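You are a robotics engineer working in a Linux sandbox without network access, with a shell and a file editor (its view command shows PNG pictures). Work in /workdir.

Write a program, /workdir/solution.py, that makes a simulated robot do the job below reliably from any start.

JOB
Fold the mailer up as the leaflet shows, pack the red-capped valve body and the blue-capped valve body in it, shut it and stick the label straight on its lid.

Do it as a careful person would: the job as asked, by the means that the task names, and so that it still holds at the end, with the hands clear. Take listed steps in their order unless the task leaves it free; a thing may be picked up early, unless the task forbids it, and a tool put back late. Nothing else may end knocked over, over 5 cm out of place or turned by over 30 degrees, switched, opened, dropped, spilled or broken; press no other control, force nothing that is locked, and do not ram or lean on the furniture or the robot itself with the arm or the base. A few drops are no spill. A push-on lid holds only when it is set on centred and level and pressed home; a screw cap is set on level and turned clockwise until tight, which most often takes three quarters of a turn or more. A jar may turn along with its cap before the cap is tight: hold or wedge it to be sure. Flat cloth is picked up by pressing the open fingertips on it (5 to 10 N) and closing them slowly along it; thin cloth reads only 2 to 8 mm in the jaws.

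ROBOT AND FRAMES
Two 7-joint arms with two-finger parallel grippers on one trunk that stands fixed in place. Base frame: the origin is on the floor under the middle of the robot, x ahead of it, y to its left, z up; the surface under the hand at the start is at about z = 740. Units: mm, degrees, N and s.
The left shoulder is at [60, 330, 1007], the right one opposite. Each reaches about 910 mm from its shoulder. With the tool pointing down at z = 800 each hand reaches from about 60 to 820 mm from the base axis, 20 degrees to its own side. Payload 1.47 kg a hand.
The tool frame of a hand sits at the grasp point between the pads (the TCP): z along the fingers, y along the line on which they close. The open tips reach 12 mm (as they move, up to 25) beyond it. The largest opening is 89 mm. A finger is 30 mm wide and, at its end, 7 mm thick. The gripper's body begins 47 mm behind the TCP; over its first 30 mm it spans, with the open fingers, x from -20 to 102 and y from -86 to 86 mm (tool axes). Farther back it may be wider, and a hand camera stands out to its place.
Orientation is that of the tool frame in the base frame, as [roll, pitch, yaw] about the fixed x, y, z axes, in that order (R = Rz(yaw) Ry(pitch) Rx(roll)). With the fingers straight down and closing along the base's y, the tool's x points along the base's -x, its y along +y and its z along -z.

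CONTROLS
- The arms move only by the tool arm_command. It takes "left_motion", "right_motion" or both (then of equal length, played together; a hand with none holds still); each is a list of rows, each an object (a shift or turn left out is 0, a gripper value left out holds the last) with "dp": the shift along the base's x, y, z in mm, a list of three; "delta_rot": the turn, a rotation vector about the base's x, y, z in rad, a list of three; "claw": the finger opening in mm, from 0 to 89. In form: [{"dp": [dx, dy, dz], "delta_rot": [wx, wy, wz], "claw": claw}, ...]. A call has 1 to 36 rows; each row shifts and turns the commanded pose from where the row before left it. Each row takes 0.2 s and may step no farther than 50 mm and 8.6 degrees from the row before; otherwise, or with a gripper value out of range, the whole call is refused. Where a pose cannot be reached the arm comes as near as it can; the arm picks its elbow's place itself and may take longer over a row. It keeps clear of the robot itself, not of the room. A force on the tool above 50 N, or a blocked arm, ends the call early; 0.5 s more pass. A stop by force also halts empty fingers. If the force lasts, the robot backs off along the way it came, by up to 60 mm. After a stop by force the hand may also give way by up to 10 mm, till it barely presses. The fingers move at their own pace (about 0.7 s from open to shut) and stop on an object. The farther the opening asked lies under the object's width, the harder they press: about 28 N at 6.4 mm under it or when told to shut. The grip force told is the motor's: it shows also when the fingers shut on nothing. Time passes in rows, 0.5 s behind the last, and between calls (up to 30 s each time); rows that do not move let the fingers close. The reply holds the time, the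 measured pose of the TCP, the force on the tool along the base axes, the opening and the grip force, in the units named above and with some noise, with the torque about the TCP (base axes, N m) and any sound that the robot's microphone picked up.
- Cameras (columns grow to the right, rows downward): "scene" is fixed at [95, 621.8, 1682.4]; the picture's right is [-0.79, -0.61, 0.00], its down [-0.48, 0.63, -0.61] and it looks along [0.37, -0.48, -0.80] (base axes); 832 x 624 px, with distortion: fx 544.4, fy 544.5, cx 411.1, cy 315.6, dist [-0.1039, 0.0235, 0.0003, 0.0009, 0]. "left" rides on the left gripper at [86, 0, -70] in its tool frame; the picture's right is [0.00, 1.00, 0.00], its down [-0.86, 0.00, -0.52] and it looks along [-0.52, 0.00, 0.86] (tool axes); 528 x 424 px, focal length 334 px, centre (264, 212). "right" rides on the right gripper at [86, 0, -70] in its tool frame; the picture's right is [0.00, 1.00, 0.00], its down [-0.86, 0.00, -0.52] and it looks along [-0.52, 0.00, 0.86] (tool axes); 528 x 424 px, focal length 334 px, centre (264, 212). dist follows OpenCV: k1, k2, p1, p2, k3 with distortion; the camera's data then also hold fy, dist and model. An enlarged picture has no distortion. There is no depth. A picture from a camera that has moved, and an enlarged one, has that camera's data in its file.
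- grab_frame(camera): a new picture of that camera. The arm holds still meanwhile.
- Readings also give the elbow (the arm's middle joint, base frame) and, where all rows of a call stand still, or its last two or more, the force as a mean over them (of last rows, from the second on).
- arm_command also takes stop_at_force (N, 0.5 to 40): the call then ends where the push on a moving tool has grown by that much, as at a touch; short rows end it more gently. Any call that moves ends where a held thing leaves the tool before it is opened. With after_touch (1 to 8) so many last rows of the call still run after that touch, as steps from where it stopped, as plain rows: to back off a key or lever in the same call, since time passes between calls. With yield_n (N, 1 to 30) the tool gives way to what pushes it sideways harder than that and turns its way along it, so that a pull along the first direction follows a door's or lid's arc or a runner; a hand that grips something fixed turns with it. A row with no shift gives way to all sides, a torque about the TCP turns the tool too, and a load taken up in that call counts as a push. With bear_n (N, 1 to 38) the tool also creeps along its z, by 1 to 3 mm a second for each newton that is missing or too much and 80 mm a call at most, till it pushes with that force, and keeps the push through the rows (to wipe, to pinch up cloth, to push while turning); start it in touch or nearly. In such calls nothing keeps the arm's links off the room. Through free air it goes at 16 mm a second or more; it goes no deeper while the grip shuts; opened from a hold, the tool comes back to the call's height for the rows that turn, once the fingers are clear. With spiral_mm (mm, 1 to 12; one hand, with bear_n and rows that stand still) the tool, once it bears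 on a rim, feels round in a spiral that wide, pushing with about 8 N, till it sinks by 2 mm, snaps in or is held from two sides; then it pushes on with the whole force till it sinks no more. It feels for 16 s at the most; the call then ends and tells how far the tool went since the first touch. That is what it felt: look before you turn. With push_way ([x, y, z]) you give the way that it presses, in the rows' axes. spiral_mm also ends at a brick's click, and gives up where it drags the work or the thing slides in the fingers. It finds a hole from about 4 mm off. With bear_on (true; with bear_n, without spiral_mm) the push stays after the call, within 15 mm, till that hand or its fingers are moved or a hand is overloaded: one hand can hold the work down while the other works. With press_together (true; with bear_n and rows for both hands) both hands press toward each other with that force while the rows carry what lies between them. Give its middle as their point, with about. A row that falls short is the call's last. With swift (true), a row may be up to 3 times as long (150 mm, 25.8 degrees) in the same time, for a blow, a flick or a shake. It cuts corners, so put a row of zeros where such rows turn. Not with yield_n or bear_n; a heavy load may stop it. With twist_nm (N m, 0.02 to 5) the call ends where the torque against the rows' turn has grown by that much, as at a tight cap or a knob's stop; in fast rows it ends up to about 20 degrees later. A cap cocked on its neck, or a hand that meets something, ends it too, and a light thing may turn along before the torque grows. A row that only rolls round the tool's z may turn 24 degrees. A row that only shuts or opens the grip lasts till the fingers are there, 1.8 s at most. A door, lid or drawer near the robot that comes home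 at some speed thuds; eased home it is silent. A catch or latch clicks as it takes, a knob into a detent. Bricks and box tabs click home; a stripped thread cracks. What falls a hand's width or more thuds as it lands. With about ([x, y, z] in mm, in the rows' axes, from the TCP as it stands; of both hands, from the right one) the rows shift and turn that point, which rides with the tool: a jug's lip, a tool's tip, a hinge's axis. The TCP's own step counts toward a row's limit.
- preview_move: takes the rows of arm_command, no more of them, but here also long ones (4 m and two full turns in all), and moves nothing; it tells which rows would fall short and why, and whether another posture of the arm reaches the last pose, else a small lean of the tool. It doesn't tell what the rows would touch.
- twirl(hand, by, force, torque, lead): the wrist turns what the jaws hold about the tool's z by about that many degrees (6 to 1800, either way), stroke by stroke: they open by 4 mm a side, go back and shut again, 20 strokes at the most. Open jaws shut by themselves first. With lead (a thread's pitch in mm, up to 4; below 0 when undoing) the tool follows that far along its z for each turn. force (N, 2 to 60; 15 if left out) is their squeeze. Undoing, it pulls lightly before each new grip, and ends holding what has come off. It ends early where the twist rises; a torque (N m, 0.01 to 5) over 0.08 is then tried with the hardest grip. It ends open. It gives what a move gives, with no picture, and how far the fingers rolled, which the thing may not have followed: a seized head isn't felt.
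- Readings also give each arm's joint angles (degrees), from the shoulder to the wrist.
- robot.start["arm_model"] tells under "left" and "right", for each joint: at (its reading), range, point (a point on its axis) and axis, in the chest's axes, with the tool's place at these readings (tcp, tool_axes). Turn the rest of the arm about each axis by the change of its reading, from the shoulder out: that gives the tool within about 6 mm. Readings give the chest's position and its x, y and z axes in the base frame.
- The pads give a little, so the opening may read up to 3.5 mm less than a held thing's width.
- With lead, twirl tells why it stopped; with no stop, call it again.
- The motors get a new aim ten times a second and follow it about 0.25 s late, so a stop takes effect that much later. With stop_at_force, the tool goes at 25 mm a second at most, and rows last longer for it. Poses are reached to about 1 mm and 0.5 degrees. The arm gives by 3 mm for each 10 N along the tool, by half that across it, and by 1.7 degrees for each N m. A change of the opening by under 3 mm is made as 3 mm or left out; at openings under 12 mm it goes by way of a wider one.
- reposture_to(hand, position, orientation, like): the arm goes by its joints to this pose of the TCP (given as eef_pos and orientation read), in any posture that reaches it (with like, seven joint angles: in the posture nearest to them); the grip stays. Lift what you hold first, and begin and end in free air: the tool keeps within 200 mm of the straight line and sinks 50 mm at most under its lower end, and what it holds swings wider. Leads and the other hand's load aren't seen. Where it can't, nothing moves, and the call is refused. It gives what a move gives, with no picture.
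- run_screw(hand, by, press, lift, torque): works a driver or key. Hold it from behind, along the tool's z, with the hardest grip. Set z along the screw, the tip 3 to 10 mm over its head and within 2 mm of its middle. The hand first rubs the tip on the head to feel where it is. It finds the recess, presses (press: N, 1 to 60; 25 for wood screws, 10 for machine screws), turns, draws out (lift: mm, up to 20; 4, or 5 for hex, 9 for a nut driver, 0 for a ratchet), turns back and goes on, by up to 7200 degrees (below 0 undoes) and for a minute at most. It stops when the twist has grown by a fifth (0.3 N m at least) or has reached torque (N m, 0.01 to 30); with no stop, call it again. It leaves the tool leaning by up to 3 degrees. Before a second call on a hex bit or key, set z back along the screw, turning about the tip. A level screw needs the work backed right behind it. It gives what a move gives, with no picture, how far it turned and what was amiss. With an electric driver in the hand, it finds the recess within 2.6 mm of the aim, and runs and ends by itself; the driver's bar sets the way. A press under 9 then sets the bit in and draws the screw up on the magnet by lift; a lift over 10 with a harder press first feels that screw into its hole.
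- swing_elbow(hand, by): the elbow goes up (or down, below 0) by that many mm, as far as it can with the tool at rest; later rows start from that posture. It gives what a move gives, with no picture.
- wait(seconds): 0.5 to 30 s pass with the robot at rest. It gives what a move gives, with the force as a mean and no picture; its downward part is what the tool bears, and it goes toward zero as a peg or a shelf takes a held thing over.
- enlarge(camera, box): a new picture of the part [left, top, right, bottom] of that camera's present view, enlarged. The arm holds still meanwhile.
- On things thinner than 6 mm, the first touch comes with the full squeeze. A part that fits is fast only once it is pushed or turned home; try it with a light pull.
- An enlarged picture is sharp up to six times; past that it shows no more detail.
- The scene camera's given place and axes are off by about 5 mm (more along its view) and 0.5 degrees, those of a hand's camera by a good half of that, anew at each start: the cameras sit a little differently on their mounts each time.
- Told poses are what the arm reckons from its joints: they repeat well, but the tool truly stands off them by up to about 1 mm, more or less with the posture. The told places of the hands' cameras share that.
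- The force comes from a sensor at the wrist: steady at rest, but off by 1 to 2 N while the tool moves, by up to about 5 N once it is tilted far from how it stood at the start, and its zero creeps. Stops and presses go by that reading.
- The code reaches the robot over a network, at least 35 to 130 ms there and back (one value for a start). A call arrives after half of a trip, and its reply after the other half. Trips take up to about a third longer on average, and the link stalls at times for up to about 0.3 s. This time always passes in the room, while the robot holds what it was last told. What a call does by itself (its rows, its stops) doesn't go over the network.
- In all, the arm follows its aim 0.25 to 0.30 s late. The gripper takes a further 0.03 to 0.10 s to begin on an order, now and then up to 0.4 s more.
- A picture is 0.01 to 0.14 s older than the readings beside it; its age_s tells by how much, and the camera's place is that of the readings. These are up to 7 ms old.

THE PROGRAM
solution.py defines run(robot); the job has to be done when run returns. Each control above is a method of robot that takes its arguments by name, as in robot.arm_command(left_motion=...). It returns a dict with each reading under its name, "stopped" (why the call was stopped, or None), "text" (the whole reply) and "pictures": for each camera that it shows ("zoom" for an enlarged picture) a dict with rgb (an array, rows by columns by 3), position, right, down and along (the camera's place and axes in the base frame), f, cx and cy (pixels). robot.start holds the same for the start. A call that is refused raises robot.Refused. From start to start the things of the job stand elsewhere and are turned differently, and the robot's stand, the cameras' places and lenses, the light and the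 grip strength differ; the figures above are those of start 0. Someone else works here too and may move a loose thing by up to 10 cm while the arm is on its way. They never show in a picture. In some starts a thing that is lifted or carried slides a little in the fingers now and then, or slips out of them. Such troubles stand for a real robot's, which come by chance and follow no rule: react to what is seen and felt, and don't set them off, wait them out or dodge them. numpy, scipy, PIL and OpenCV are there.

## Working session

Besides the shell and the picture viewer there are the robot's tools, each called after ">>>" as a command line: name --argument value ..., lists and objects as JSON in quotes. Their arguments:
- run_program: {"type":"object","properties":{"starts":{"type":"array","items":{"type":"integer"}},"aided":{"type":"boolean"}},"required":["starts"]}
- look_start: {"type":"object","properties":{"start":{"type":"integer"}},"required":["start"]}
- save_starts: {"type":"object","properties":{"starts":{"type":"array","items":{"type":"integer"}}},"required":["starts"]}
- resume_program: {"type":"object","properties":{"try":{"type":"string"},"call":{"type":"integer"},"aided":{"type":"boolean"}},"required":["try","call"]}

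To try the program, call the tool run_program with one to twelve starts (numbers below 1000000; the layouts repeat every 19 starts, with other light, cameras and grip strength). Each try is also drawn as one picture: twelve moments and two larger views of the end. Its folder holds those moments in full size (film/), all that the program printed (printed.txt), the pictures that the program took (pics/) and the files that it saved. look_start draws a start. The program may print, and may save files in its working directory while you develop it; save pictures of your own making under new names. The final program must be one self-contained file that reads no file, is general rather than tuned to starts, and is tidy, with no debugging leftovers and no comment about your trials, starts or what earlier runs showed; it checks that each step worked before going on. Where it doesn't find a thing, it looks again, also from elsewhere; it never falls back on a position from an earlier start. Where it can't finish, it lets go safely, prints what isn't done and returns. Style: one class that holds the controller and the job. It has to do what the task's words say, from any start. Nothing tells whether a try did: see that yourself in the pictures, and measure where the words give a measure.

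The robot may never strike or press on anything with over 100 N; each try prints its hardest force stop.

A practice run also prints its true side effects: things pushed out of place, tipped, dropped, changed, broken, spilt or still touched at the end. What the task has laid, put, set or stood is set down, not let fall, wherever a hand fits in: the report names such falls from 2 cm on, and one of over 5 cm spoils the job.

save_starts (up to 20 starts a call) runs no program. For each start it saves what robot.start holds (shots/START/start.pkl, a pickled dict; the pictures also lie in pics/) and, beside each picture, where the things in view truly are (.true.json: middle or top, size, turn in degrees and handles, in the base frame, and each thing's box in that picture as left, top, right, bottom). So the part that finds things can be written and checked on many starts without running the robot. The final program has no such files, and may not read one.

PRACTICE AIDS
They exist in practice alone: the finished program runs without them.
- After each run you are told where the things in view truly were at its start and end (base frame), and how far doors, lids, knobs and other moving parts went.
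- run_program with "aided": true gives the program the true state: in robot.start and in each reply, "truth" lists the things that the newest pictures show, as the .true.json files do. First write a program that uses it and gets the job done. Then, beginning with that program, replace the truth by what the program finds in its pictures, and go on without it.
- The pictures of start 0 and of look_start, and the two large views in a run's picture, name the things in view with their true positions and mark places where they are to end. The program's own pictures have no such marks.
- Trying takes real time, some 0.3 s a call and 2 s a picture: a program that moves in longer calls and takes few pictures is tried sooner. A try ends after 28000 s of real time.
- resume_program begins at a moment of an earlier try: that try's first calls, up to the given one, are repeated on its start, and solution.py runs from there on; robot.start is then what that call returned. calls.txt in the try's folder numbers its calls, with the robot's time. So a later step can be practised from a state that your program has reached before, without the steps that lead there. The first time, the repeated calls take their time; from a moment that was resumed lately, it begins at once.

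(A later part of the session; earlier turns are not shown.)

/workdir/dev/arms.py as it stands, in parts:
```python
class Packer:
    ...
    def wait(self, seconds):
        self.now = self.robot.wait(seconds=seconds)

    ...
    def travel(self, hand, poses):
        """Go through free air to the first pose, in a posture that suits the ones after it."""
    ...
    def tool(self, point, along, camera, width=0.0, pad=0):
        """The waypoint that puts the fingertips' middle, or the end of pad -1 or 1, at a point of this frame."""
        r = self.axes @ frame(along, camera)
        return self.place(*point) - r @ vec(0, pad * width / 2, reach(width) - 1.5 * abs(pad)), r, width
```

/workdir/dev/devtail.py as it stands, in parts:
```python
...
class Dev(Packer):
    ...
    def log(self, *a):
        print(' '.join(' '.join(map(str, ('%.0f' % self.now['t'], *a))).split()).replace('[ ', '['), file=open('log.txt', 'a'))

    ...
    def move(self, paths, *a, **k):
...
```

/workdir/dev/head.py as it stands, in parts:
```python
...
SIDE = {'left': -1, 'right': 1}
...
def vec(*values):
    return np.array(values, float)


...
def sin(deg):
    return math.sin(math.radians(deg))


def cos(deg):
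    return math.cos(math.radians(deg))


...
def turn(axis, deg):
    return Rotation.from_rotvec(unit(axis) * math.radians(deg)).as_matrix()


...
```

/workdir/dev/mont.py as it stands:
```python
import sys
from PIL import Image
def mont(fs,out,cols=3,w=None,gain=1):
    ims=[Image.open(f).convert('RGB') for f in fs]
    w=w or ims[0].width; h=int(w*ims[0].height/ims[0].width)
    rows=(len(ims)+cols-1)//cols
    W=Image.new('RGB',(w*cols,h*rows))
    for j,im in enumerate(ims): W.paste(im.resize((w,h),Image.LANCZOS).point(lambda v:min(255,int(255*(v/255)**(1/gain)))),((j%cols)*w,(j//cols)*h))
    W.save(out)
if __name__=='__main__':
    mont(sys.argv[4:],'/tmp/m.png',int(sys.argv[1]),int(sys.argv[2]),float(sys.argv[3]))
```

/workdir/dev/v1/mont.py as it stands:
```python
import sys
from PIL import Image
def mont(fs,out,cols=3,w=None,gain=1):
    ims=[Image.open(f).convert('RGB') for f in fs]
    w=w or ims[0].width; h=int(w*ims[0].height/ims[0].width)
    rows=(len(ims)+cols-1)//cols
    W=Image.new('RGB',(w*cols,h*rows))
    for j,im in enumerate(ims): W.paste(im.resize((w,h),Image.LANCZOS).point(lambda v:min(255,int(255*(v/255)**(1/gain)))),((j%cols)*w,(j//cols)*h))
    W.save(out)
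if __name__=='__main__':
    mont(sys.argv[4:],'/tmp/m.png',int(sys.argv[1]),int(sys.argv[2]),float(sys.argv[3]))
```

```bash
cd /workdir && cat dev/head.py dev/devtail.py dev/rs dev/x4.py; ls runs | tail -30; ls runs/080_start22 runs/080_start22/pics | head -80
```

```text
"""Fold the mailer, pack the two valve bodies in it, shut it and label it.

Things are found by fitting their outlines to the hand cameras' pictures. The work is laid out in the mailer's own
frame: u to its right, v toward its lid and z up from the bench, in mm. A pose on the bench is (x, y, yaw), and a
waypoint of a hand is (position, axes, opening), where None keeps a value as it is.
"""
import math
import re

import cv2
import numpy as np
from scipy.ndimage import map_coordinates
from scipy.spatial.transform import Rotation

HANDS = ('left', 'right')
SIDE = {'left': -1, 'right': 1}
OTHER = {'left': 'right', 'right': 'left'}
OPEN = 89.0
TABLE = 740.0
STILL = (None, None, None)
X, Y, Z = np.eye(3)
Trouble = RuntimeError


# -------------------------------------------------------------------- geometry

def vec(*values):
    return np.array(values, float)


def unit(v):
    return np.asarray(v, float) / np.linalg.norm(v)


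def sin(deg):
    return math.sin(math.radians(deg))


def cos(deg):
    return math.cos(math.radians(deg))


def wrap(angle, middle=0, period=360):
    return (angle - middle + period / 2) % period - period / 2 + middle


def turn(axis, deg):
    return Rotation.from_rotvec(unit(axis) * math.radians(deg)).as_matrix()


def rotation(start, end):
    """The rotation vector that takes one set of axes to another."""
    return Rotation.from_matrix(end @ start.T).as_rotvec()


def frame(z, x):
    """Tool axes with the fingers along z and the camera on the side of x."""
    z = unit(z)
    x = unit(np.asarray(x, float) - z * np.dot(z, x))
    return np.column_stack([x, np.cross(z, x), z])


def reach(width):
    """How far the fingertips stand beyond the TCP at this opening."""
    return math.sqrt(55 ** 2 - (width / 2 - 9) ** 2) - 29.9


def shifted(waypoint, by):
    return waypoint[0] + by, *waypoint[1:]


def backed(waypoint, by):
    """A waypoint drawn back along the fingers."""
    return shifted(waypoint, -by * waypoint[1][:, 2])


def lattice(ranges, steps):
    """Evenly spaced poses or places within the ranges."""
    lines = [np.linspace(a, b, math.ceil((b - a) / step) + 1) for (a, b), step in zip(ranges, steps)]
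    return np.stack(np.meshgrid(*lines), -1).reshape(-1, len(lines))


def posed(points, poses):
    """Points of a shape in the base frame, for one pose or an array of them."""
    x, y, yaw = np.moveaxis(np.asarray(poses, float)[..., None], -2, 0)
    c, s = np.cos(np.radians(yaw)), np.sin(np.radians(yaw))
    u, v, z = points.T
    return np.stack([x + c * u - s * v, y + s * u + c * v, TABLE + z + 0 * x], -1)


def outline(shape, spacing):
    """Points along the faces' edges, with the way along each edge and the way out of its face."""
    points, along, out = [], [], []
    for face in shape:
        ends = np.roll(face, -1, 0)
        normal = unit(np.cross(face, ends).sum(0))
        for a, b in zip(face, ends):
            n = max(1, round(np.linalg.norm(b - a) / spacing))
            points += [a + (b - a) * (k + .5) / n for k in range(n)]
            along += [unit(b - a)] * n
            out += [np.cross(unit(b - a), normal)] * n
    return np.array(points), np.array(along), np.array(out)


def clearance(shape, poses, points):
    """How far each base-frame point lies outside the shape's plan, for each of its poses."""
    plan = np.zeros((300, 300), 'u1')
    for face in shape:
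        cv2.fillPoly(plan, [np.rint(face[:, :2] / 5 + 150).astype('i4')], 1)
    room = 5 * (cv2.distanceTransform(1 - plan, cv2.DIST_L2, 5) - cv2.distanceTransform(plan, cv2.DIST_L2, 5))
    poses = np.reshape(poses, (-1, 1, 3))
    local = ((points[:, :2] - poses[..., :2]) @ (1, 1j)) * np.exp(-1j * np.radians(poses[..., 2]))
    return np.nan_to_num(sample(room, np.stack([local.real, local.imag], -1) / 5 + 150), nan=300)




import sys, pickle, traceback
np.set_printoptions(precision=1, suppress=True, linewidth=170)
_fit = fit
DEV = []


def fit(views, tint, shape, pose, calibrate=False):
    r = _fit(views, tint, shape, pose, calibrate)
    if DEV:
        b = DEV[0]; name = {'card': 'mailer', 'red': 'red valve', 'blue': 'blue valve', 'paper': 'label'}[tint]
        b.log('fit', tint, r[0], round(r[1], 2), r[2] if calibrate else '', b.true(name))
    return r


class Dev(Packer):
    T = {}
    verbose = False
    views = []
    focus = (-80, 0, 60)

    def __init__(self, robot):
        self.T = {t['name']: t for t in robot.start.get('truth') or []}
        dev = self
        class Proxy:
            start = dict(robot.start, arm_model=robot.start.get('arm_model') or ARM)
            def __getattr__(_, k):
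                f = getattr(robot, k)
                if k == 'Refused': return f
                def call(**kw):
                    try: r = f(**kw)
                    except robot.Refused as e:
                        dev.log('REFUSED', k, str(e)[:140]); raise
                    if k == 'grab_frame': dev.T.update({t['name']: t for t in r.get('truth') or []})
                    if k == 'preview_move': dev.log('preview', r['text'].split('\n')[0][:150])
                    if k in ('arm_command', 'reposture_to'): dev.note(r)
                    return r
                return call
        super().__init__(Proxy())
        DEV.append(self)

    def log(self, *a):
        print(' '.join(' '.join(map(str, ('%.0f' % self.now['t'], *a))).split()).replace('[ ', '['), file=open('log.txt', 'a'))

    def note(self, r):
        t = [l for l in r['text'].split('\n') if l and not l.startswith(('left_', 'right_', 'chest', 't:', 'left joints', 'right joints'))]
        t = [l[:200] for l in t if 'as was asked' not in l and not l.startswith(('Done', 'Motion done', 'stops so far'))]
        if t: self.log('!', '|'.join(t))

    def move(self, paths, *a, **k):
        who = sys._getframe(1).f_code.co_name
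        try:
            return super().move(paths, *a, **k)
        finally:
            if who not in ('travel', 'withdraw', 'move', 'let_go') and self.axes is not None:
                self.log('.', who, *[self.feel(h) for h in HANDS if h in paths or np.linalg.norm(self.force(h)) > 6])
                if self.verbose and who in self.verbose: self.truth('   ', force=True)
                if self.verbose and who + '+' in self.verbose: self.shot('   ', 130, self.focus)

    def feel(self, hand):
        p, r = self.pose(hand)
        return '%s %s F %s w %s g %.0f' % (hand[0], self.local(p + r[:, 2] * reach(self.now[hand + '_width'])), (self.axes.T @ self.force(hand)).round().astype(int), self.now[hand + '_width'], self.now[hand + '_gripper_force'])

    def truth(self, tag='', box=None, force=False):
        if not self.T and not box: return
        r = self.robot.enlarge(camera='scene', box=box) if box else self.robot.grab_frame(camera='scene')
        seen = {t['name']: t for t in r.get('truth') or []}
        self.T.update(seen)
        m, l = seen.get('mailer'), seen.get('label')
        self.log(tag, m and '%d,%d,%d/%d/%d' % (*m['centre'], m['yaw'], m['tilt']), ' '.join('%s=%.0f' % (''.join(w[0] for w in n.split()[1:]), t['now']) for n, t in sorted(seen.items()) if 'now' in t and abs(t['now']) > .6 and not (abs(t['now'] - 89.5) < 1 and ('ear' in n or 'outer' in n))),
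                 'label %d,%d,%d/%d/%d' % (*l['centre'], l['yaw'], l['tilt']) if l and self.shape is BOX else '')

    def shot(self, tag='', size=170, at=(0, 0, 60)):
        if self.axes is None: return
        c = self.robot.start['pictures'].get('scene') or SCENE
        d = self.place(*at) - np.array(c['position']); z = d @ c['along']
        x, y = c['cx'] + c['f'] * (d @ c['right']) / z, c['cy'] + c['f'] * (d @ c['down']) / z
        self.truth(tag, box=[int(x - size * .67), int(y - size * .5), int(x + size * .67), int(y + size * .5)])

    def view(self, hand):
        view = super().view(hand)
        self.views.append({'shape': self.shape} | {k: np.copy(view[k]) for k in ('rgb', 'error', 'position', 'f', 'centre', 'axes')} | {'hand': hand, 'bench': self.bench[hand], 'at': dict(self.at), 'T': dict(self.T), 't': self.now['t']})
        return view

    def true(self, name):
        t = self.T.get(name.replace(' valve', '-capped valve body'))
        if not t: return ''
        p = vec(*t['centre'][:2], t['yaw'])
        if 'valve' in name: p[:2] += 11.5 * turn(Z, p[2])[:2, 1]
        return 'true %s' % p + (' z %s tilt %s' % (t['centre'][2], t['tilt']) if t.get('tilt', 0) > 3 else '')

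    def clear(self):
        self.log('RETRY', sys.exc_info()[1]); self.shot()
        super().clear()

    def go(self, first=0, last=99, state=None):
        if state:
            self.__dict__.update(pickle.loads(state)); self.shape = globals()[self.shape]; self.lay(self.at['mailer'])
        try:
            for k, (what, step, *args) in list(enumerate(self.steps()))[first:last]:
                self.wait(.5 + k / 100)
                self.log('####', k, what)
                st = {n: getattr(self, n) for n in ('at', 'mount', 'bench', 'depth', 'held', 'loose', 'edge', 'aim', 'slew')}
                st['shape'] = [n for n in ('BLANK', 'REAR', 'STANDING', 'HALF', 'TRAY', 'AJAR', 'BOX') if globals()[n] is self.shape][0]
                open('state%d.pkl' % k, 'wb').write(pickle.dumps(st))
                if not self.attempt(what, step, *args):
                    self.log('TROUBLE', what); print('NOT DONE', what); break
                self.truth('end')
        except Exception as e:
            self.log('TROUBLE', what, repr(e), traceback.format_exc()[-400:]); print('TROUBLE', what, repr(e))
            self.shot()
        finally:
            pickle.dump(self.views, open('views.pkl', 'wb'))


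def _logged(name):
    def f(self, *a, **k):
        r = getattr(Packer, name)(self, *a, **k)
        self.log(name, *[x for x in a if isinstance(x, str)], r[-1] if name == 'route' else r)
        return r
    setattr(Dev, name, f)


for _n in 'route', 'lean', 'stands_out', 'lifting_style':
    _logged(_n)
#!/bin/bash
# rs run start first last [extra.py]: builds solution.py to resume at a step, prints the call number
cd /workdir; d=runs/$1_start$2
t=$(awk -v k=$3 '$2=="####"&&$3==k{print $1; exit}' $d/log.txt)
awk -v t=$t '$4=="wait" && $2>t-0.6 && $2<t+0.6{print "resume at call", $1-1}' $d/calls.txt | tail -1
python3 - <<P
s=open('$d/state$3.pkl','rb').read()
x=open('dev/$5').read() if '$5' else ''
open('dev/e8.py','w').write('\n\nSTATE=%r\n%s\n\ndef run(robot):\n    b = Dev(robot); b.verbose = "${V:-}".split(); b.go($3, $4, STATE)\n'%(s,x))
P
dev/b e8.py
def _attempt(self, what, step, *a):
    try: step(*a); return True
    except Trouble as t: self.log('RETRY', t); return False
Dev.attempt = _attempt
071_start10
071_start11
071_start6
071_start7
071_start8
071_start9
072_start10
072_start12
072_start13
072_start14
072_start15
072_start16
072_start17
072_start18
073_start15
074_start15
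075_start13
076_start16
076_start21
076_start22
076_start23
076_start24
076_start29
076_start34
076_start37
077_start23
078_start23
079_start18
079_start23
080_start22
runs/080_start22:
calls.txt
film
film.png
log.txt
pics
printed.txt
solution.py
state5.pkl
views.pkl

runs/080_start22/pics:
216_scene.json
216_scene.png
221_left.json
221_left.png
226_scene.json
226_scene.png
228_scene.json
228_scene.png
230_scene.json
230_scene.png
232_scene.json
232_scene.png
235_scene.json
235_scene.png
240_zoom.json
240_zoom.png
242_zoom.json
242_zoom.png
244_zoom.json
244_zoom.png
247_zoom.json
247_zoom.png
249_zoom.json
249_zoom.png
251_zoom.json
251_zoom.png
253_zoom.json
253_zoom.png
255_zoom.json
255_zoom.png
257_zoom.json
257_zoom.png
259_zoom.json
259_zoom.png
261_zoom.json
261_zoom.png
263_zoom.json
263_zoom.png
266_zoom.json
266_zoom.png
268_zoom.json
268_zoom.png
270_zoom.json
270_zoom.png
272_zoom.json
272_zoom.png
274_zoom.json
274_zoom.png
276_zoom.json
276_zoom.png
278_zoom.json
278_zoom.png
280_zoom.json
280_zoom.png
282_zoom.json
282_zoom.png
284_zoom.json
284_zoom.png
287_zoom.json
287_zoom.png
```

```bash
cd /workdir && grep -n "" runs/080_start22/log.txt | sed -n '1,200p' | cut -c1-150 | sed -n '14,60p'; grep -A12 -n "lock_side" runs/076_start16/log.txt | head -12 | cut -c1-150
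```

```text
14:338 . lock_side l [-106.1 0.3 78.6] F [0 0 1] w 79.7 g 1
15:338 431,169,742/-96/0 fw=89 lbe=78 lfe=87 liw=21 low=70 lwt=77 rbe=76 rfe=87 row=18
16:340 . lock_side l [-83.1 4.1 43.6] F [0 0 1] w 55.5 g 0
17:340 431,169,742/-96/0 bw=56 fw=89 lbe=88 liw=30 lwt=98 rbe=76 rfe=87 row=18
18:344 . lock_side l [-103.6 4.7 30.7] F [1 -1 2] w 16.4 g 14
19:344 432,171,742/-96/0 bw=56 fw=89 liw=99 lwt=74 rbe=76 rfe=87 row=18
20:346 . lock_side l [-103.8 4.4 98.9] F [0 0 0] w 34.4 g 0
21:346 431,169,742/-96/0 fw=89 lbe=78 lfe=87 liw=50 low=51 lwt=58 rbe=76 rfe=87 row=18
22:347 . lock_side l [-100.7 4.4 87.5] F [0 0 0] w 0.0 g 16
23:347 431,169,742/-96/0 fw=89 lbe=78 lfe=87 liw=55 low=42 lwt=63 rbe=76 rfe=87 row=18
24:350 . lock_side l [-101.2 5.7 82.6] F [0 -5 15] w 0.0 g 15
25:350 432,169,742/-96/0 fw=89 lbe=78 lfe=87 liw=58 low=42 lwt=62 rbe=76 rfe=87 row=18
26:350 . lock_side l [-102. 4.1 103.5] F [0 0 0] w 0.0 g 16
27:350 431,169,742/-96/0 fw=89 lbe=78 lfe=87 liw=50 low=42 lwt=57 rbe=76 rfe=87 row=18
28:354 . lock_side l [-105.6 4.5 27.5] F [-2 2 3] w 52.1 g 6
29:354 430,169,742/-95/0 fw=89 lbe=76 lfe=162 liw=39 low=42 lwt=87 rbe=76 rfe=87 row=18
30:356 . lock_side l [-103.2 4.1 100.5] F [-1 0 0] w 42.5 g 10
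31:356 431,169,742/-95/0 fw=89 lbe=77 lfe=93 liw=17 low=70 lwt=37 rbe=76 rfe=87 row=18
32:358 . lock_side l [-101. 4.2 88.4] F [-1 -1 1] w 42.8 g 10
33:358 431,169,742/-95/0 fw=89 lbe=77 lfe=93 liw=23 low=64 lwt=46 rbe=76 rfe=87 row=18
34:360 . lock_side l [-101.4 3.6 56.9] F [0 0 1] w 40.3 g 5
35:360 431,169,742/-96/0 fw=89 lbe=77 lfe=93 liw=40 low=48 lwt=63 rbe=76 rfe=87 row=18
36:362 . lock_side l [-101.7 4.4 106.1] F [-1 0 -1] w 39.1 g 6
37:362 431,170,742/-95/1 fw=89 lbe=79 lfe=93 liw=13 low=75 lwt=30 rbe=76 rfe=87 row=18
38:365 . lock_side l [-103.3 5.3 23.6] F [3 -2 5] w 7.8 g 0
39:365 431,170,742/-95/0 bw=55 fw=90 lbe=79 lfe=95 liw=83 lwt=81 rbe=76 rfe=87 row=18
40:367 . lock_side l [-103.2 4.2 98.6] F [0 0 0] w 33.5 g 0
41:367 431,169,742/-96/0 fw=89 lbe=76 lfe=93 liw=42 low=14 lwt=58 rbe=76 rfe=87 row=18
42:368 . lock_side l [-101.6 4.9 86. ] F [0 0 0] w 0.0 g 17
43:368 431,169,742/-96/0 fw=89 lbe=76 lfe=93 liw=42 low=14 lwt=58 rbe=76 rfe=87 row=18
44:371 . lock_side l [-101.5 8.9 62.7] F [0 -1 13] w 0.0 g 15
45:371 430,169,742/-96/0 fw=91 lbe=76 lfe=92 liw=42 low=14 lwt=58 rbe=76 rfe=87 row=18
46:372 . lock_side l [-101.5 3.9 103.2] F [0 0 0] w 0.0 g 17
47:372 431,170,742/-95/0 fw=89 lbe=76 lfe=93 liw=42 low=14 lwt=58 rbe=76 rfe=87 row=18
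48:375 . lock_side l [-105.4 5.2 22.8] F [0 0 0] w 7.8 g 0
49:375 431,169,742/-96/0 fw=89 lbe=85 lfe=91 liw=40 low=11 lwt=56 rbe=76 rfe=87 row=18
50:377 . lock_side l [-103.6 4.9 98.2] F [0 0 0] w 33.5 g 0
51:377 431,169,742/-96/0 fw=89 lbe=78 lfe=91 liw=36 low=12 lwt=51 rbe=76 rfe=87 row=18
52:378 . lock_side l [-101.4 5.8 86.4] F [0 0 0] w 0.0 g 17
53:378 431,169,742/-96/0 fw=89 lbe=78 lfe=91 liw=36 low=12 lwt=51 rbe=76 rfe=87 row=18
54:381 . lock_side l [-101.4 9.5 62.1] F [0 0 14] w 0.0 g 15
55:381 430,169,742/-96/0 fw=91 lbe=78 lfe=91 liw=36 low=12 lwt=51 rbe=76 rfe=87 row=18
56:382 . lock_side l [-101.2 4.7 102.9] F [0 0 0] w 0.0 g 17
57:382 431,170,742/-95/0 fw=89 lbe=78 lfe=93 liw=36 low=13 lwt=51 rbe=76 rfe=87 row=18
58:385 . lock_side l [-106.2 4.6 22.9] F [0 0 0] w 7.8 g 0
59:385 431,169,742/-96/0 fw=89 lbe=84 liw=36 low=12 lwt=51 rbe=76 rfe=87 row=18
60:385 RETRY the tab does not go into its slot
103:327 . lock_side l [-105.9 0.7 78.2] F [0 1 1] w 79.6
104:329 . lock_side l [-84.1 4.1 42.9] F [0 1 1] w 55.2
105:332 . lock_side l [-105.8 4.5 31.7] F [4 0 2] w 10.5
106-332 ! heard: click
107:334 . lock_side l [-104.2 3.8 98.7] F [0 1 0] w 34.0
108:335 . lock_side l [-103.6 5. 107. ] F [0 1 0] w 34.0
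109-335 end 431,98,742/-96/0 fw=90 liw=99 lwt=80 rbe=78 rfe=86 row=19
110-336 #### 6 rolling the right side over
111-342 fit card [431.2 97.5 -95.8] 0.41 true [431. 99. -96.]
112-342 route sides [431.2 97.5 -95.8]
113-350 . take_wall l [-60.3 -46.1 44.6] F [0 0 0] w 19.5
114-351 . take_wall l [-60.3 -46.3 44.9] F [-1 0 0] w 2.7
```

```bash
cd /workdir && for d in runs/07[1-6]_*; do echo -n "$d: "; grep "lock_side" $d/log.txt | awk '{for(i=1;i<=NF;i++) if($i=="w"&&$(i+1)<24&&$(i+1)>2&&!s[NR]++) printf "%s/%s ", $(i+1), $(i+3)}' | cut -c1-120; echo; done 2>/dev/null
```

```text
runs/071_start10: 
runs/071_start11: 
runs/071_start6: 
runs/071_start7: 
runs/071_start8: 
runs/071_start9: 
runs/072_start10: 
runs/072_start12: 
runs/072_start13: 
runs/072_start14: 
runs/072_start15: 
runs/072_start16: 
runs/072_start17: 
runs/072_start18: 
runs/073_start15: 
runs/074_start15: 
runs/075_start13: 
runs/076_start16: 10.5/ 9.7/ 

runs/076_start21: 12.9/ 9.1/ 9.5/ 

runs/076_start22: 19.5/ 6.5/ 8.4/ 7.1/ 

runs/076_start23: 
runs/076_start24: 9.2/ 9.2/ 

runs/076_start29: 14.8/ 9.6/ 

runs/076_start34: 9.4/ 12.2/ 

runs/076_start37: 9.6/ 9.6/ 
```

```bash
cd /workdir && for s in 21 29 34 22; do echo == $s; grep -A1 "lock_side" runs/076_start$s/log.txt | grep -v '^--' | head -14 | cut -c1-110; done; cat runs/080_start22/calls.txt | sed -n '240,250p' | cut -c1-300
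```

```text
== 21
313 . lock_side l [-106.4 -0.5 78.6] F [0 0 1] w 80.2
316 . lock_side l [-83.9 3.6 43.3] F [0 0 1] w 55.9
319 . lock_side l [-105.5 3.4 32. ] F [4 -1 1] w 12.9
321 . lock_side l [-104.4 3.9 98.7] F [0 0 -1] w 33.8
323 . lock_side l [-101.9 4.5 86.8] F [0 0 0] w 0.0
325 . lock_side l [-99.1 5.1 81.4] F [-2 -3 15] w 0.0
326 . lock_side l [-102.2 3.9 102.5] F [0 0 0] w 0.0
328 . lock_side l [-105.2 4.5 23.2] F [-1 0 0] w 9.1
330 . lock_side l [-104.2 3.9 99.3] F [0 0 -1] w 33.4
332 . lock_side l [-101.7 4.2 87.9] F [0 0 -1] w 0.0
332 ! heard: click
334 . lock_side l [-98.3 5. 78.7] F [0 -3 15] w 0.0
335 . lock_side l [-101.9 4.9 102.2] F [0 0 0] w 0.0
335 end 430,-45,742/-84/0 bw=61 fw=90 liw=85 lwt=94 rbe=77 rfe=86 row=18
== 29
320 . lock_side l [-106.2 -0.2 79.3] F [0 0 2] w 80.4
322 . lock_side l [-83.6 3.1 43.3] F [0 0 1] w 55.2
326 . lock_side l [-104.5 4.9 31.4] F [2 -1 4] w 14.8
326 ! heard: click
328 . lock_side l [-103.6 3.9 98.9] F [0 1 0] w 34.0
329 . lock_side l [-103.7 3.5 106.7] F [0 1 0] w 34.0
329 end 430,180,742/-96/0 fw=90 liw=99 lwt=80 rbe=74 rfe=88 row=18
387 . lock_side r [106. 0.2 78.2] F [0 0 0] w 79.6
389 . lock_side r [83. 3.6 43.1] F [0 0 1] w 55.2
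392 . lock_side r [106.1 3.7 31.4] F [-3 0 0] w 9.6
392 ! heard: click
394 . lock_side r [104.8 3.8 98.6] F [0 0 0] w 33.6
395 . lock_side r [103.7 4.1 106.9] F [0 0 0] w 34.0
395 end 430,181,741/-95/0 fw=90 liw=99 lwt=81 riw=99 rwt=80
== 34
371 . lock_side l [-105.1 0.7 79. ] F [-1 0 0] w 80.5
373 . lock_side l [-82.8 4.2 43.4] F [0 0 1] w 54.2
376 . lock_side l [-105.4 4.3 31.7] F [0 -1 3] w 9.4
376 ! heard: click
378 . lock_side l [-104.2 4.4 98.9] F [-1 0 0] w 33.6
379 . lock_side l [-104.2 4.3 106.8] F [-1 0 0] w 33.6
379 end 428,-22,742/-95/0 fw=90 liw=99 lwt=80 rbe=77 rfe=87 row=18
435 . lock_side r [105.6 -0.1 78.9] F [0 0 1] w 80.1
437 . lock_side r [83.5 3.7 43.2] F [0 0 2] w 55.6
440 . lock_side r [105.3 3.5 32.2] F [-4 -1 2] w 12.2
440 ! heard: click
442 . lock_side r [104.4 3.4 99.1] F [0 0 1] w 33.6
443 . lock_side r [104.7 4.1 106.9] F [0 0 1] w 33.6
443 end 429,-22,741/-95/0 fw=90 liw=99 lwt=81 riw=99 rwt=80
== 22
341 . lock_side l [-105.6 -0.1 78.1] F [1 0 1] w 79.7
343 . lock_side l [-83. 3. 43.] F [0 1 1] w 54.9
347 . lock_side l [-102.8 4.1 30.1] F [4 -1 3] w 19.5
350 . lock_side l [-104. 4.8 99. ] F [0 0 0] w 34.4
351 . lock_side l [-102.1 4.8 86.2] F [0 0 0] w 0.0
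353 . lock_side l [-101.7 6.2 82.4] F [-1 -5 16] w 0.0
354 . lock_side l [-102. 4.4 103.4] F [0 0 0] w 0.0
357 . lock_side l [-106.5 5.8 30.3] F [-4 2 6] w 57.7
360 . lock_side l [-104. 4.1 99.8] F [-1 0 0] w 40.9
361 . lock_side l [-101.6 4.4 87.6] F [0 -1 1] w 41.5
363 . lock_side l [-102.2 4.1 57.7] F [0 0 0] w 39.7
365 . lock_side l [-101.4 3.7 106.2] F [-1 0 -1] w 38.8
368 . lock_side l [-102.5 4.5 23.7] F [4 -1 4] w 6.5
370 . lock_side l [-103. 4.2 98.6] F [0 0 0] w 34.1
240 376.7 s arm_command
241 376.8 s enlarge
242 378.3 s arm_command
243 378.4 s enlarge
244 380.6 s arm_command
245 380.7 s enlarge
246 381.8 s arm_command
247 381.9 s enlarge
248 384.7 s arm_command
249 384.8 s enlarge
```

```bash
cd /workdir && python3 dev/mont.py 2 600 1.3 runs/080_start22/pics/{244,247,249,251}_zoom.png
```

```text
(no output)
```

View /tmp/m.png

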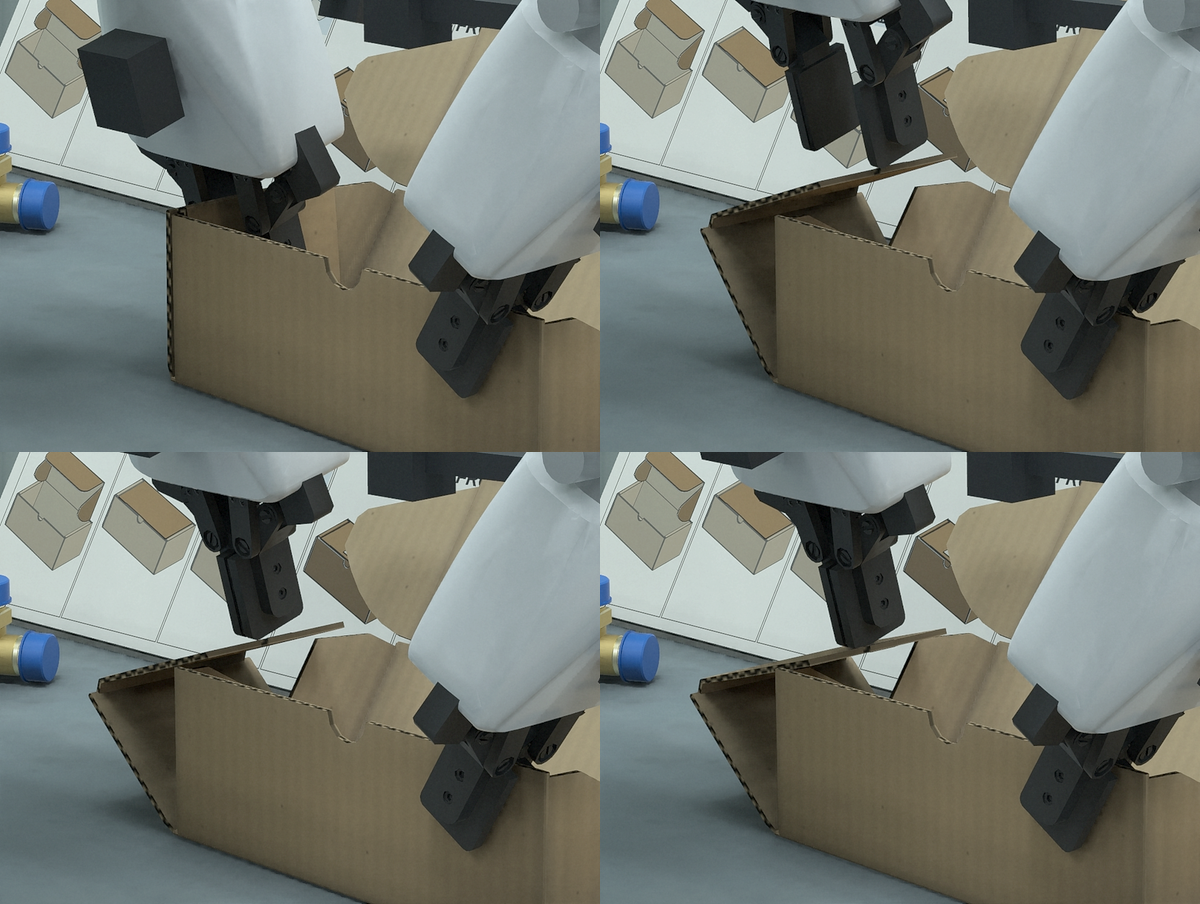

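```bash
cd /workdir && sed -n 1,13p runs/080_start22/log.txt | cut -c1-140; cat dev/b; cat dev/x3.py | head -30; cat dev/tail.py
```

```text
302 #### 5 rolling the left side over
304 route sides [431. 169.4 -95.5]
306 fit card [431.1 170. -95.4] 0.44 true [431. 170. -96.]
313 . side r [102.6 -47. 67.1] F [-4 1 6] w 3.1 g 18
313 429,143,814/-95/42 bw=55 fw=88 lfe=87 rbe=76 rfe=87 row=42
315 . side l [-172. -12. 184.7] F [1 0 0] w 0.0 g 15 r [103.1 -47.4 66.7] F [-5 2 6] w 3.1 g 19
315 428,143,814/-94/42 bw=55 fw=88 lfe=87 rbe=76 rfe=87 row=42
319 . side l [-194.1 -12.7 81. ] F [0 0 0] w 0.0 g 14 r [60.9 -46.5 46.2] F [0 1 2] w 3.1 g 18
319 432,169,742/-96/0 bw=55 fw=89 lbe=78 lfe=87 liw=4 low=47 lwt=5 rbe=76 rfe=87 row=19
322 . side l [-61.9 -12.2 60.3] F [2 -2 10] w 0.0 g 15
322 432,169,742/-96/0 bw=56 fw=89 liw=35 lwt=100 rbe=76 rfe=87 row=18
328 . side l [-215. -12.5 200. ] F [1 0 0] w 0.0 g 16
328 431,169,742/-96/0 bw=56 fw=89 liw=17 lwt=56 rbe=76 rfe=87 row=18
#!/bin/bash
cd /workdir; dev/mk head.py vision.py arms.py see.py fold.py lid.py label.py devtail.py const.py $1


def run(robot):
    b = Dev(robot)
    m = b.T['mailer']; b.lay(vec(*m['centre'][:2], m['yaw']))
    b.at.update({n: vec(900, 900, 0) for n in VALVES})
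    style = b.lifting_style(); hand, holder = style[0], OTHER[style[0]]
    plans = b.lifting_plans(style)
    for h in plans: b.travel(h, plans[h])
    def edge(angle, radius=74, off=1.5): return b.lifting_pad(style, angle, radius, 4.5 + .6 * angle, off=off)
    def inward(angle): return b.axes @ vec(0, cos(angle), -sin(angle))
    def tip(h): return b.local(b.pose(h)[0])
    out = open('exp.txt', 'w')
    for rep in range(4):
        for F, pre in (14, 0), (10, 0), (8, 0), (14, 4), (11, 4):
            b.wait(.5); b.truth(); m = b.T['mailer']; b.lay(vec(*m['centre'][:2], m['yaw']))
            plans = b.lifting_plans(style); res = []
            b.move({hand: shifted(plans[hand][1], 50 * Z), holder: shifted(plans[holder][1], 30 * Z)})
            try:
                b.move({holder: plans[holder][1]}); b.press(holder, 32)
                if pre:
                    p, r = b.aim[holder]
                    b.move({holder: [(p - b.axes[:, 1] * pre * k / 4, r, None) for k in range(1, 5)]}, bear_n=33, push_way=[0, 0, -1], bear_on=True)
                v0 = tip(holder)[1]; res.append('Fh %s' % (b.axes.T @ b.force(holder)).round())
                start, near = edge(0, 85, -6), edge(0, 77)
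                b.move({hand: [shifted(start, 25 * Z), start]}, step=20)
                touched = b.move({hand: shifted(start, -9 * Z)}, step=2, stop_at_force=2)
                level = b.pose(hand)[0][2] if touched else start[0][2] - 5.6
                b.move({hand: [(vec(*p[:2], level), r, None) for p, r, _ in (start, near)]}, step=3)
                b.move({hand: [STILL] * 7}, bear_n=F - 2, push_way=inward(10).tolist())


def run(robot):
    Packer(robot).run()
```

```bash
cd /workdir && cat > dev/x5.py <<'E'
def _attempt(self, what, step, *a):
    try: step(*a); return True
    except Trouble as t: self.log('RETRY', t); return False
Dev.attempt = _attempt
def lock_side(self, hand):
    def straddle(u, z, lean, width):
        along = turn(X, 16) @ vec(-s * sin(lean), 0, -cos(lean))
        return self.tool((u * s, 4, z), along, turn(X, 16) @ Y, width, s)
    s = SIDE[hand]
    over = [straddle(*p, 80) for p in zip((250, 250, 210, 162, 143), (175, 112, 105, 84, 64), (12, 12, 14, 18, 24))]
    down = [straddle(*p) for p in ((127, 63, 23, 72), (112, 62, 22, 64), (111, 52, 13, 60), (111, 42, 5, 55))]
    shut = [straddle(*p) for p in ((111, 32, 3, 42), (110.5, 30, 2, 28), (110, 31, 0, 16), (109.6, 33, 0, 6))]
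    self.travel(hand, [over[0], over[2], over[-1], shut[-1]])
    self.move({hand: over[1:]}, step=12, swing=4)
    self.move({hand: down}, step=12, swing=4)
    self.move({hand: [waypoint for waypoint in shut for _ in range(3)]}, step=8)
    self.wait(.53)
    self.log('wait'); self.move({hand: [shut[-1]] * 5})
    self.log('raise 3'); self.move({hand: [straddle(109.6, 36, 0, 6)] * 3})
    self.log('lower 6'); self.move({hand: [straddle(109.6, 30, 0, 6)] * 3})
    self.log('out 5'); self.move({hand: [straddle(114.6, 33, 0, 6)] * 3})
    self.log('back'); self.move({hand: [straddle(109.6, 33, 0, 6)] * 3})
    self.log('regrip low'); self.move({hand: [straddle(114, 30, 0, 24)] * 2 + [straddle(114, 20, 0, 24)] * 2 + [straddle(109.6, 20, 0, 6)] * 4})
    self.log('out 5'); self.move({hand: [straddle(114.6, 20, 0, 6)] * 3})
    self.log('back'); self.move({hand: [straddle(109.6, 20, 0, 6)] * 3})
    self.move({hand: [straddle(121, z, 0, 34) for z in (22, 22, 22, 100)]}, step=25)
Dev.lock_side = lock_side
E
V="lock_side" dev/rs 076 22 5 6 x5.py
```

```text
resume at call 181
```

>>> resume_program --try "076_start22" --call 181 --aided true

```text
start 22: the program ran to its end; ended at 359 s after 43 calls; force stops 0; side effects: fo box front is still touched; picture: runs/081_start22/film.png
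truly, at the start (base frame, mm): mailer middle [357.0, 75.0, 741.0], turned -110.0 degrees; red-capped valve body middle [298.0, 304.0, 767.0], turned -41.0 degrees; mailer inside top [361.0, 73.0, 743.0], turned -110.0 degrees; blue-capped valve body middle [402.0, 527.0, 767.0], turned -66.0 degrees; label middle [441.0, -243.0, 815.0], turned -108.0 degrees; mailer back wall middle [437.0, 46.0, 741.0], turned to -0.0 degrees (shut 90.0, open 0.0); mailer lid middle [514.0, 18.0, 741.0], turned to -0.0 degrees (shut 90.0, open 0.0); mailer right lid wing middle [469.0, -98.0, 741.0], turned to 0.0 degrees (shut 90.0, open 0.0); mailer right back ear middle [392.0, -71.0, 741.0], turned to 0.0 degrees (shut 90.0, open 0.0); mailer tuck flap middle [588.0, -10.0, 741.0], turned to -0.0 degrees (shut 90.0, open 0.0); mailer left lid wing middle [555.0, 135.0, 741.0], turned to 0.0 degrees (shut 90.0, open 0.0); mailer left back ear middle [478.0, 164.0, 741.0], turned to 0.0 degrees (shut 90.0, open 0.0); mailer right outer wall middle [307.0, -62.0, 741.0], turned to -0.0 degrees (shut 90.0, open 0.0); mailer left wall top middle [422.0, 250.0, 741.0], turned to 0.0 degrees (shut 90.0, open 0.0); mailer left inner wall middle [435.0, 288.0, 741.0], turned to 0.0 degrees (shut 90.0, open 0.0); mailer left front ear middle [323.0, 221.0, 741.0], turned to -0.0 degrees (shut 90.0, open 0.0)
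truly, at the end (base frame, mm): mailer middle [431.0, 169.0, 742.0], turned -96.0 degrees; red-capped valve body middle [292.0, 533.0, 767.0], turned -41.0 degrees; mailer inside top [435.0, 169.0, 743.0], turned -96.0 degrees; blue-capped valve body middle [510.0, 537.0, 767.0], turned -66.0 degrees; mailer left wall top middle [442.0, 274.0, 818.0], turned to 79.9 degrees (shut 90.0, open 0.0); mailer right front ear middle [395.0, 66.0, 778.0], turned to 86.7 degrees (shut 90.0, open 0.0); mailer front wall middle [384.0, 174.0, 780.0], turned to 89.0 degrees (shut 90.0, open 0.0); mailer left inner wall middle [441.0, 270.0, 781.0], turned to 99.5 degrees (shut 90.0, open 0.0); mailer left outer wall middle [442.0, 277.0, 780.0], turned to 89.7 degrees (shut 90.0, open 0.0); mailer left front ear middle [415.0, 276.0, 778.0], turned to 89.4 degrees (shut 90.0, open 0.0); mailer left back ear middle [491.0, 269.0, 783.0], turned to 89.2 degrees (shut 90.0, open 0.0); mailer right outer wall middle [417.0, 26.0, 754.0], turned to 18.1 degrees (shut 90.0, open 0.0); mailer right back ear middle [470.0, 55.0, 782.0], turned to 76.4 degrees (shut 90.0, open 0.0); mailer left lid wing middle [555.0, 282.0, 839.0], turned to 0.1 degrees (shut 90.0, open 0.0); mailer right wall top middle [414.0, -13.0, 766.0], turned to 0.2 degrees (shut 90.0, open 0.0); mailer back wall middle [498.0, 163.0, 773.0], turned to 56.3 degrees (shut 90.0, open 0.0)
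truly, parts that move: mailer back wall turns from 90 (shut) to 0 (open) degrees: -0 at the start, -0 to 56.3 on the way, 56.3 at the end; mailer lid turns from 90 (shut) to 0 (open) degrees: -0 at the start, -0 to 0.1 on the way, 0.1 at the end; mailer right lid wing turns from 90 (shut) to 0 (open) degrees: 0 at the start, 0 to 0.1 on the way, 0.1 at the end; mailer right back ear turns from 90 (shut) to 0 (open) degrees: 0 at the start, 0 to 76.7 on the way, 76.4 at the end; mailer tuck flap turns from 90 (shut) to 0 (open) degrees: -0 at the start, -0 to -0 on the way, -0 at the end; mailer left lid wing turns from 90 (shut) to 0 (open) degrees: 0 at the start, 0 to 0.1 on the way, 0.1 at the end; mailer left back ear turns from 90 (shut) to 0 (open) degrees: 0 at the start, 0 to 90 on the way, 89.2 at the end; mailer right outer wall turns from 90 (shut) to 0 (open) degrees: -0 at the start, -0 to 41.8 on the way, 18.1 at the end
```

```bash
cd /workdir && d=$(ls -d runs/* | tail -1); tail -n +8 $d/log.txt | cut -c1-130
```

```text
327 . side l [-215.3 -12.6 199.8] F [0 0 0] w 0.0 g 16
337 . lock_side l [-105.4 0.4 79. ] F [0 0 0] w 79.7 g 0
337 431,169,742/-96/0 bw=56 fw=89 lbe=78 lfe=87 liw=21 low=70 lwt=76 rbe=76 rfe=87 row=18
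339 . lock_side l [-83.4 3.5 43.3] F [1 0 1] w 54.9 g 0
339 431,169,742/-96/0 bw=56 fw=89 liw=30 lwt=98 rbe=76 rfe=87 row=18
343 . lock_side l [-102.3 4.9 30.1] F [6 -1 4] w 20.5 g 16 r [57.8 -48.1 45.9] F [-7 2 0] w 2.8 g 18
343 432,172,742/-96/0 bw=56 fw=89 liw=85 lwt=83 rbe=76 rfe=87 row=18
344 wait
346 . lock_side l [-105.5 4.1 31.1] F [2 -1 2] w 9.3 g 14
346 431,170,742/-96/1 bw=56 fw=89 liw=109 lwt=71 rbe=76 rfe=87 row=18
346 raise 3
347 . lock_side l [-106.3 4. 33.7] F [3 0 -3] w 9.3 g 15
347 431,171,744/-95/1 bw=56 fw=89 liw=109 lwt=71 rbe=76 rfe=87 row=18
347 lower 6
348 . lock_side l [-105. 4.8 31.1] F [3 -4 6] w 9.3 g 14
348 432,170,742/-96/0 bw=56 fw=89 liw=109 lwt=71 rbe=76 rfe=87 row=18
348 out 5
350 . lock_side l [-107.8 4.1 30.9] F [9 -1 1] w 9.3 g 14 r [57.6 -47.8 46.1] F [-9 3 1] w 3.1 g 18
350 431,173,742/-96/0 bw=56 fw=89 liw=109 lwt=71 rbe=76 rfe=87 row=18
350 back
351 . lock_side l [-105.5 4.5 31.2] F [3 -1 0] w 9.3 g 14
351 432,170,742/-95/0 bw=56 fw=89 liw=109 lwt=71 rbe=76 rfe=87 row=18
351 regrip low
354 . lock_side l [-105.1 4.8 18.6] F [3 -1 2] w 9.3 g 14
354 431,170,742/-96/0 bw=56 fw=89 liw=101 lwt=79 rbe=76 rfe=87 row=18
354 out 5
355 . lock_side l [-107.3 4.6 18.5] F [8 -2 3] w 9.3 g 14 r [58.2 -47.5 45.9] F [-8 3 0] w 2.8 g 18
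355 432,172,742/-96/0 bw=56 fw=89 liw=101 lwt=79 rbe=76 rfe=87 row=18
355 back
356 . lock_side l [-105.9 4.4 18.9] F [3 -1 3] w 9.3 g 14
356 431,170,742/-95/0 bw=56 fw=89 liw=101 lwt=79 rbe=76 rfe=87 row=18
358 . lock_side l [-103.4 3.8 99.6] F [0 0 1] w 33.5 g 0
358 431,169,742/-96/0 bw=56 fw=89 liw=100 lwt=80 rbe=76 rfe=87 row=18
358 end 431,169,742/-96/0 bw=56 fw=89 liw=100 lwt=80 rbe=76 rfe=87 row=18
```

```bash
cd /workdir && cat dev/lid.py
```

```text
    # ---------------------------------------------------------------- the lid

    def tuck(self):
        """Crease the tuck flap and push the back wall home with it."""
        def grip(lean, fold, width=0):
            crease = vec(-48, CREASE + 162.9 * cos(lean), 1.4 + 162.9 * sin(lean) + min(fold / 8, 4))
            along = vec(0, cos(lean + fold), sin(lean + fold))
            return self.tool(crease + 23 * along, -along * cos(50) + sin(50) * X, -X, width)

        lean = self.lean(self.steady('left', 'tuck', self.corner_grip))
        over, arc, off = grip(lean, 0, 84), [grip(lean, fold) for fold in range(0, 101, 10)], grip(90, 55, 30)
        self.travel('left', [backed(over, 70), over, *arc[2::2]])
        self.move({'left': [over] * 2 + [grip(lean, 0, 25)] * 3 + [arc[0]] * 3}, step=25)
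        if not 1.5 < self.width('left') < 6:
            raise Trouble('the tuck flap is not in the fingers')
        self.move({'left': arc[1:]}, step=14, swing=5)
        self.wait(4)
        self.move({'left': [grip(lean, 80), grip(lean + 8, 60), grip(85, 55), grip(97, 52)]}, step=14)
        self.shape = AJAR
        self.move({'left': [grip(90, 55)] + [off] * 3 + [backed(off, 70)]}, step=22)
        self.withdraw('left')
        if self.lean(self.locate('left')) < 80:
            self.shape = TRAY
            raise Trouble('the back wall does not stay upright')

    def wing(self, hand):
        """Sweep a wing of the lid forward with one pad and squeeze it against the lid."""
        def at(u, v, width, yaw, z=121):
            along = vec(-s * cos(yaw) * cos(12), -sin(yaw) * cos(12), -sin(12))
            return self.tool((u * s, v, z), along, Z, width, -s)

        s = SIDE[hand]
        self.steady(hand, hand + ' wing', self.corner_grip)
        behind = [at(215, 155, 60, 25, 130), at(140, 150, 60, 25, 108), at(142, 45, 60, 25)]
        forward = [at(140, 21, 60, 25), at(125, 6, 58, 25)]
        inward = [at(108, -1, 56, 25), at(90, -1, 54, 18), at(56, 2, 50, 0)]
        self.travel(hand, [shifted(behind[0], 60 * Z), behind[1], forward[-1], inward[-1]])
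        for stroke in behind, forward, inward:
            self.move({hand: stroke}, step=14)
        self.move({hand: [at(56, 48 - width, width, 0) for width in (40, 30, 22, 22)]})
        self.wait(4)
        away = [at(u, -27, OPEN, 0) for u in (56, 56, 190)]
        self.move({hand: [at(56, -5, 60, 0), *away, at(200, -27, OPEN, 0, 200)]}, step=20)
        self.withdraw(hand)
        if self.stands_out(hand, hinged([WING + 15 * X], CREASE, 90)):
            raise Trouble('the wing still stands out')
        self.slide(OTHER[hand], self.route('tuck' if hand == 'left' else 'label', AJAR, self.at['mailer']))

    def shut(self):
        """Span the lid and its tuck flap with the pads, lead the flap in behind the front wall and press down."""
        def contacts(angle, fold, back, front):
            lid, flap = (vec(0, -sin(a), cos(a)) for a in (angle, angle + fold))
            corner = vec(0, CREASE, 76.2) + 88.1 * lid
            return corner - back * lid - 1.4 * np.cross(X, lid), corner + front * flap - 1.4 * np.cross(X, flap)

        def spanning(*posture):
            a, b = contacts(*posture)
            return self.tool((a + b) / 2, np.cross(X, b - a), -X, np.linalg.norm(b - a))

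        def on_lid(angle, back, width, lean=0):
            return self.tool(contacts(angle, 0, back, 0)[0], (0, sin(lean), -cos(lean)), -X, width, 1)

        def upright_at(v, z, width):
            return self.tool((0, v, z), -Z, -X, width, 1)

        self.release()
        self.locate('right')
        start = upright_at(62, 200, 50)
        self.travel('right', [shifted(start, 40 * Z), start, spanning(50, 117, 30, 42), on_lid(90, 24, 62)])
        self.move({'right': [start, upright_at(57, 172, 48)]}, step=9)
        self.move({'right': [upright_at(52, 156, 42), spanning(2, 115, 14, 30)]}, step=9, swing=5)
        for stroke in ([(angle, 115, 14, 30) for angle in (8, 14, 20)],
                       [(26, 115, 15, 32), (32, 116, 17, 35), (38, 116, 20, 38)],
                       [(angle, fold, 20, 38) for angle, fold in zip((42, 46, 50, 54, 57), (116, 116, 114, 111, 108))]):
            self.move({'right': [spanning(*posture) for posture in stroke]}, step=9, swing=7)
        self.move({'right': [on_lid(59, 20, 54, 30), on_lid(64, 22, 62, 15), on_lid(70, 24, 62)]}, step=7, swing=6)
        self.move({'right': [on_lid(angle, 24, 62) for angle in (76, 82, 88)]}, step=7, swing=6)
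        self.move({'right': [STILL] * 8}, bear_n=10)
        self.wait(4)
        self.move({'right': self.lifted('right', 150)}, step=10)
        self.withdraw('right')
        if self.stands_out('right', [upright((-80, -48), (80, -48), 20) + 90 * Z]):
            raise Trouble('the lid is not down')
        self.shape = BOX
```

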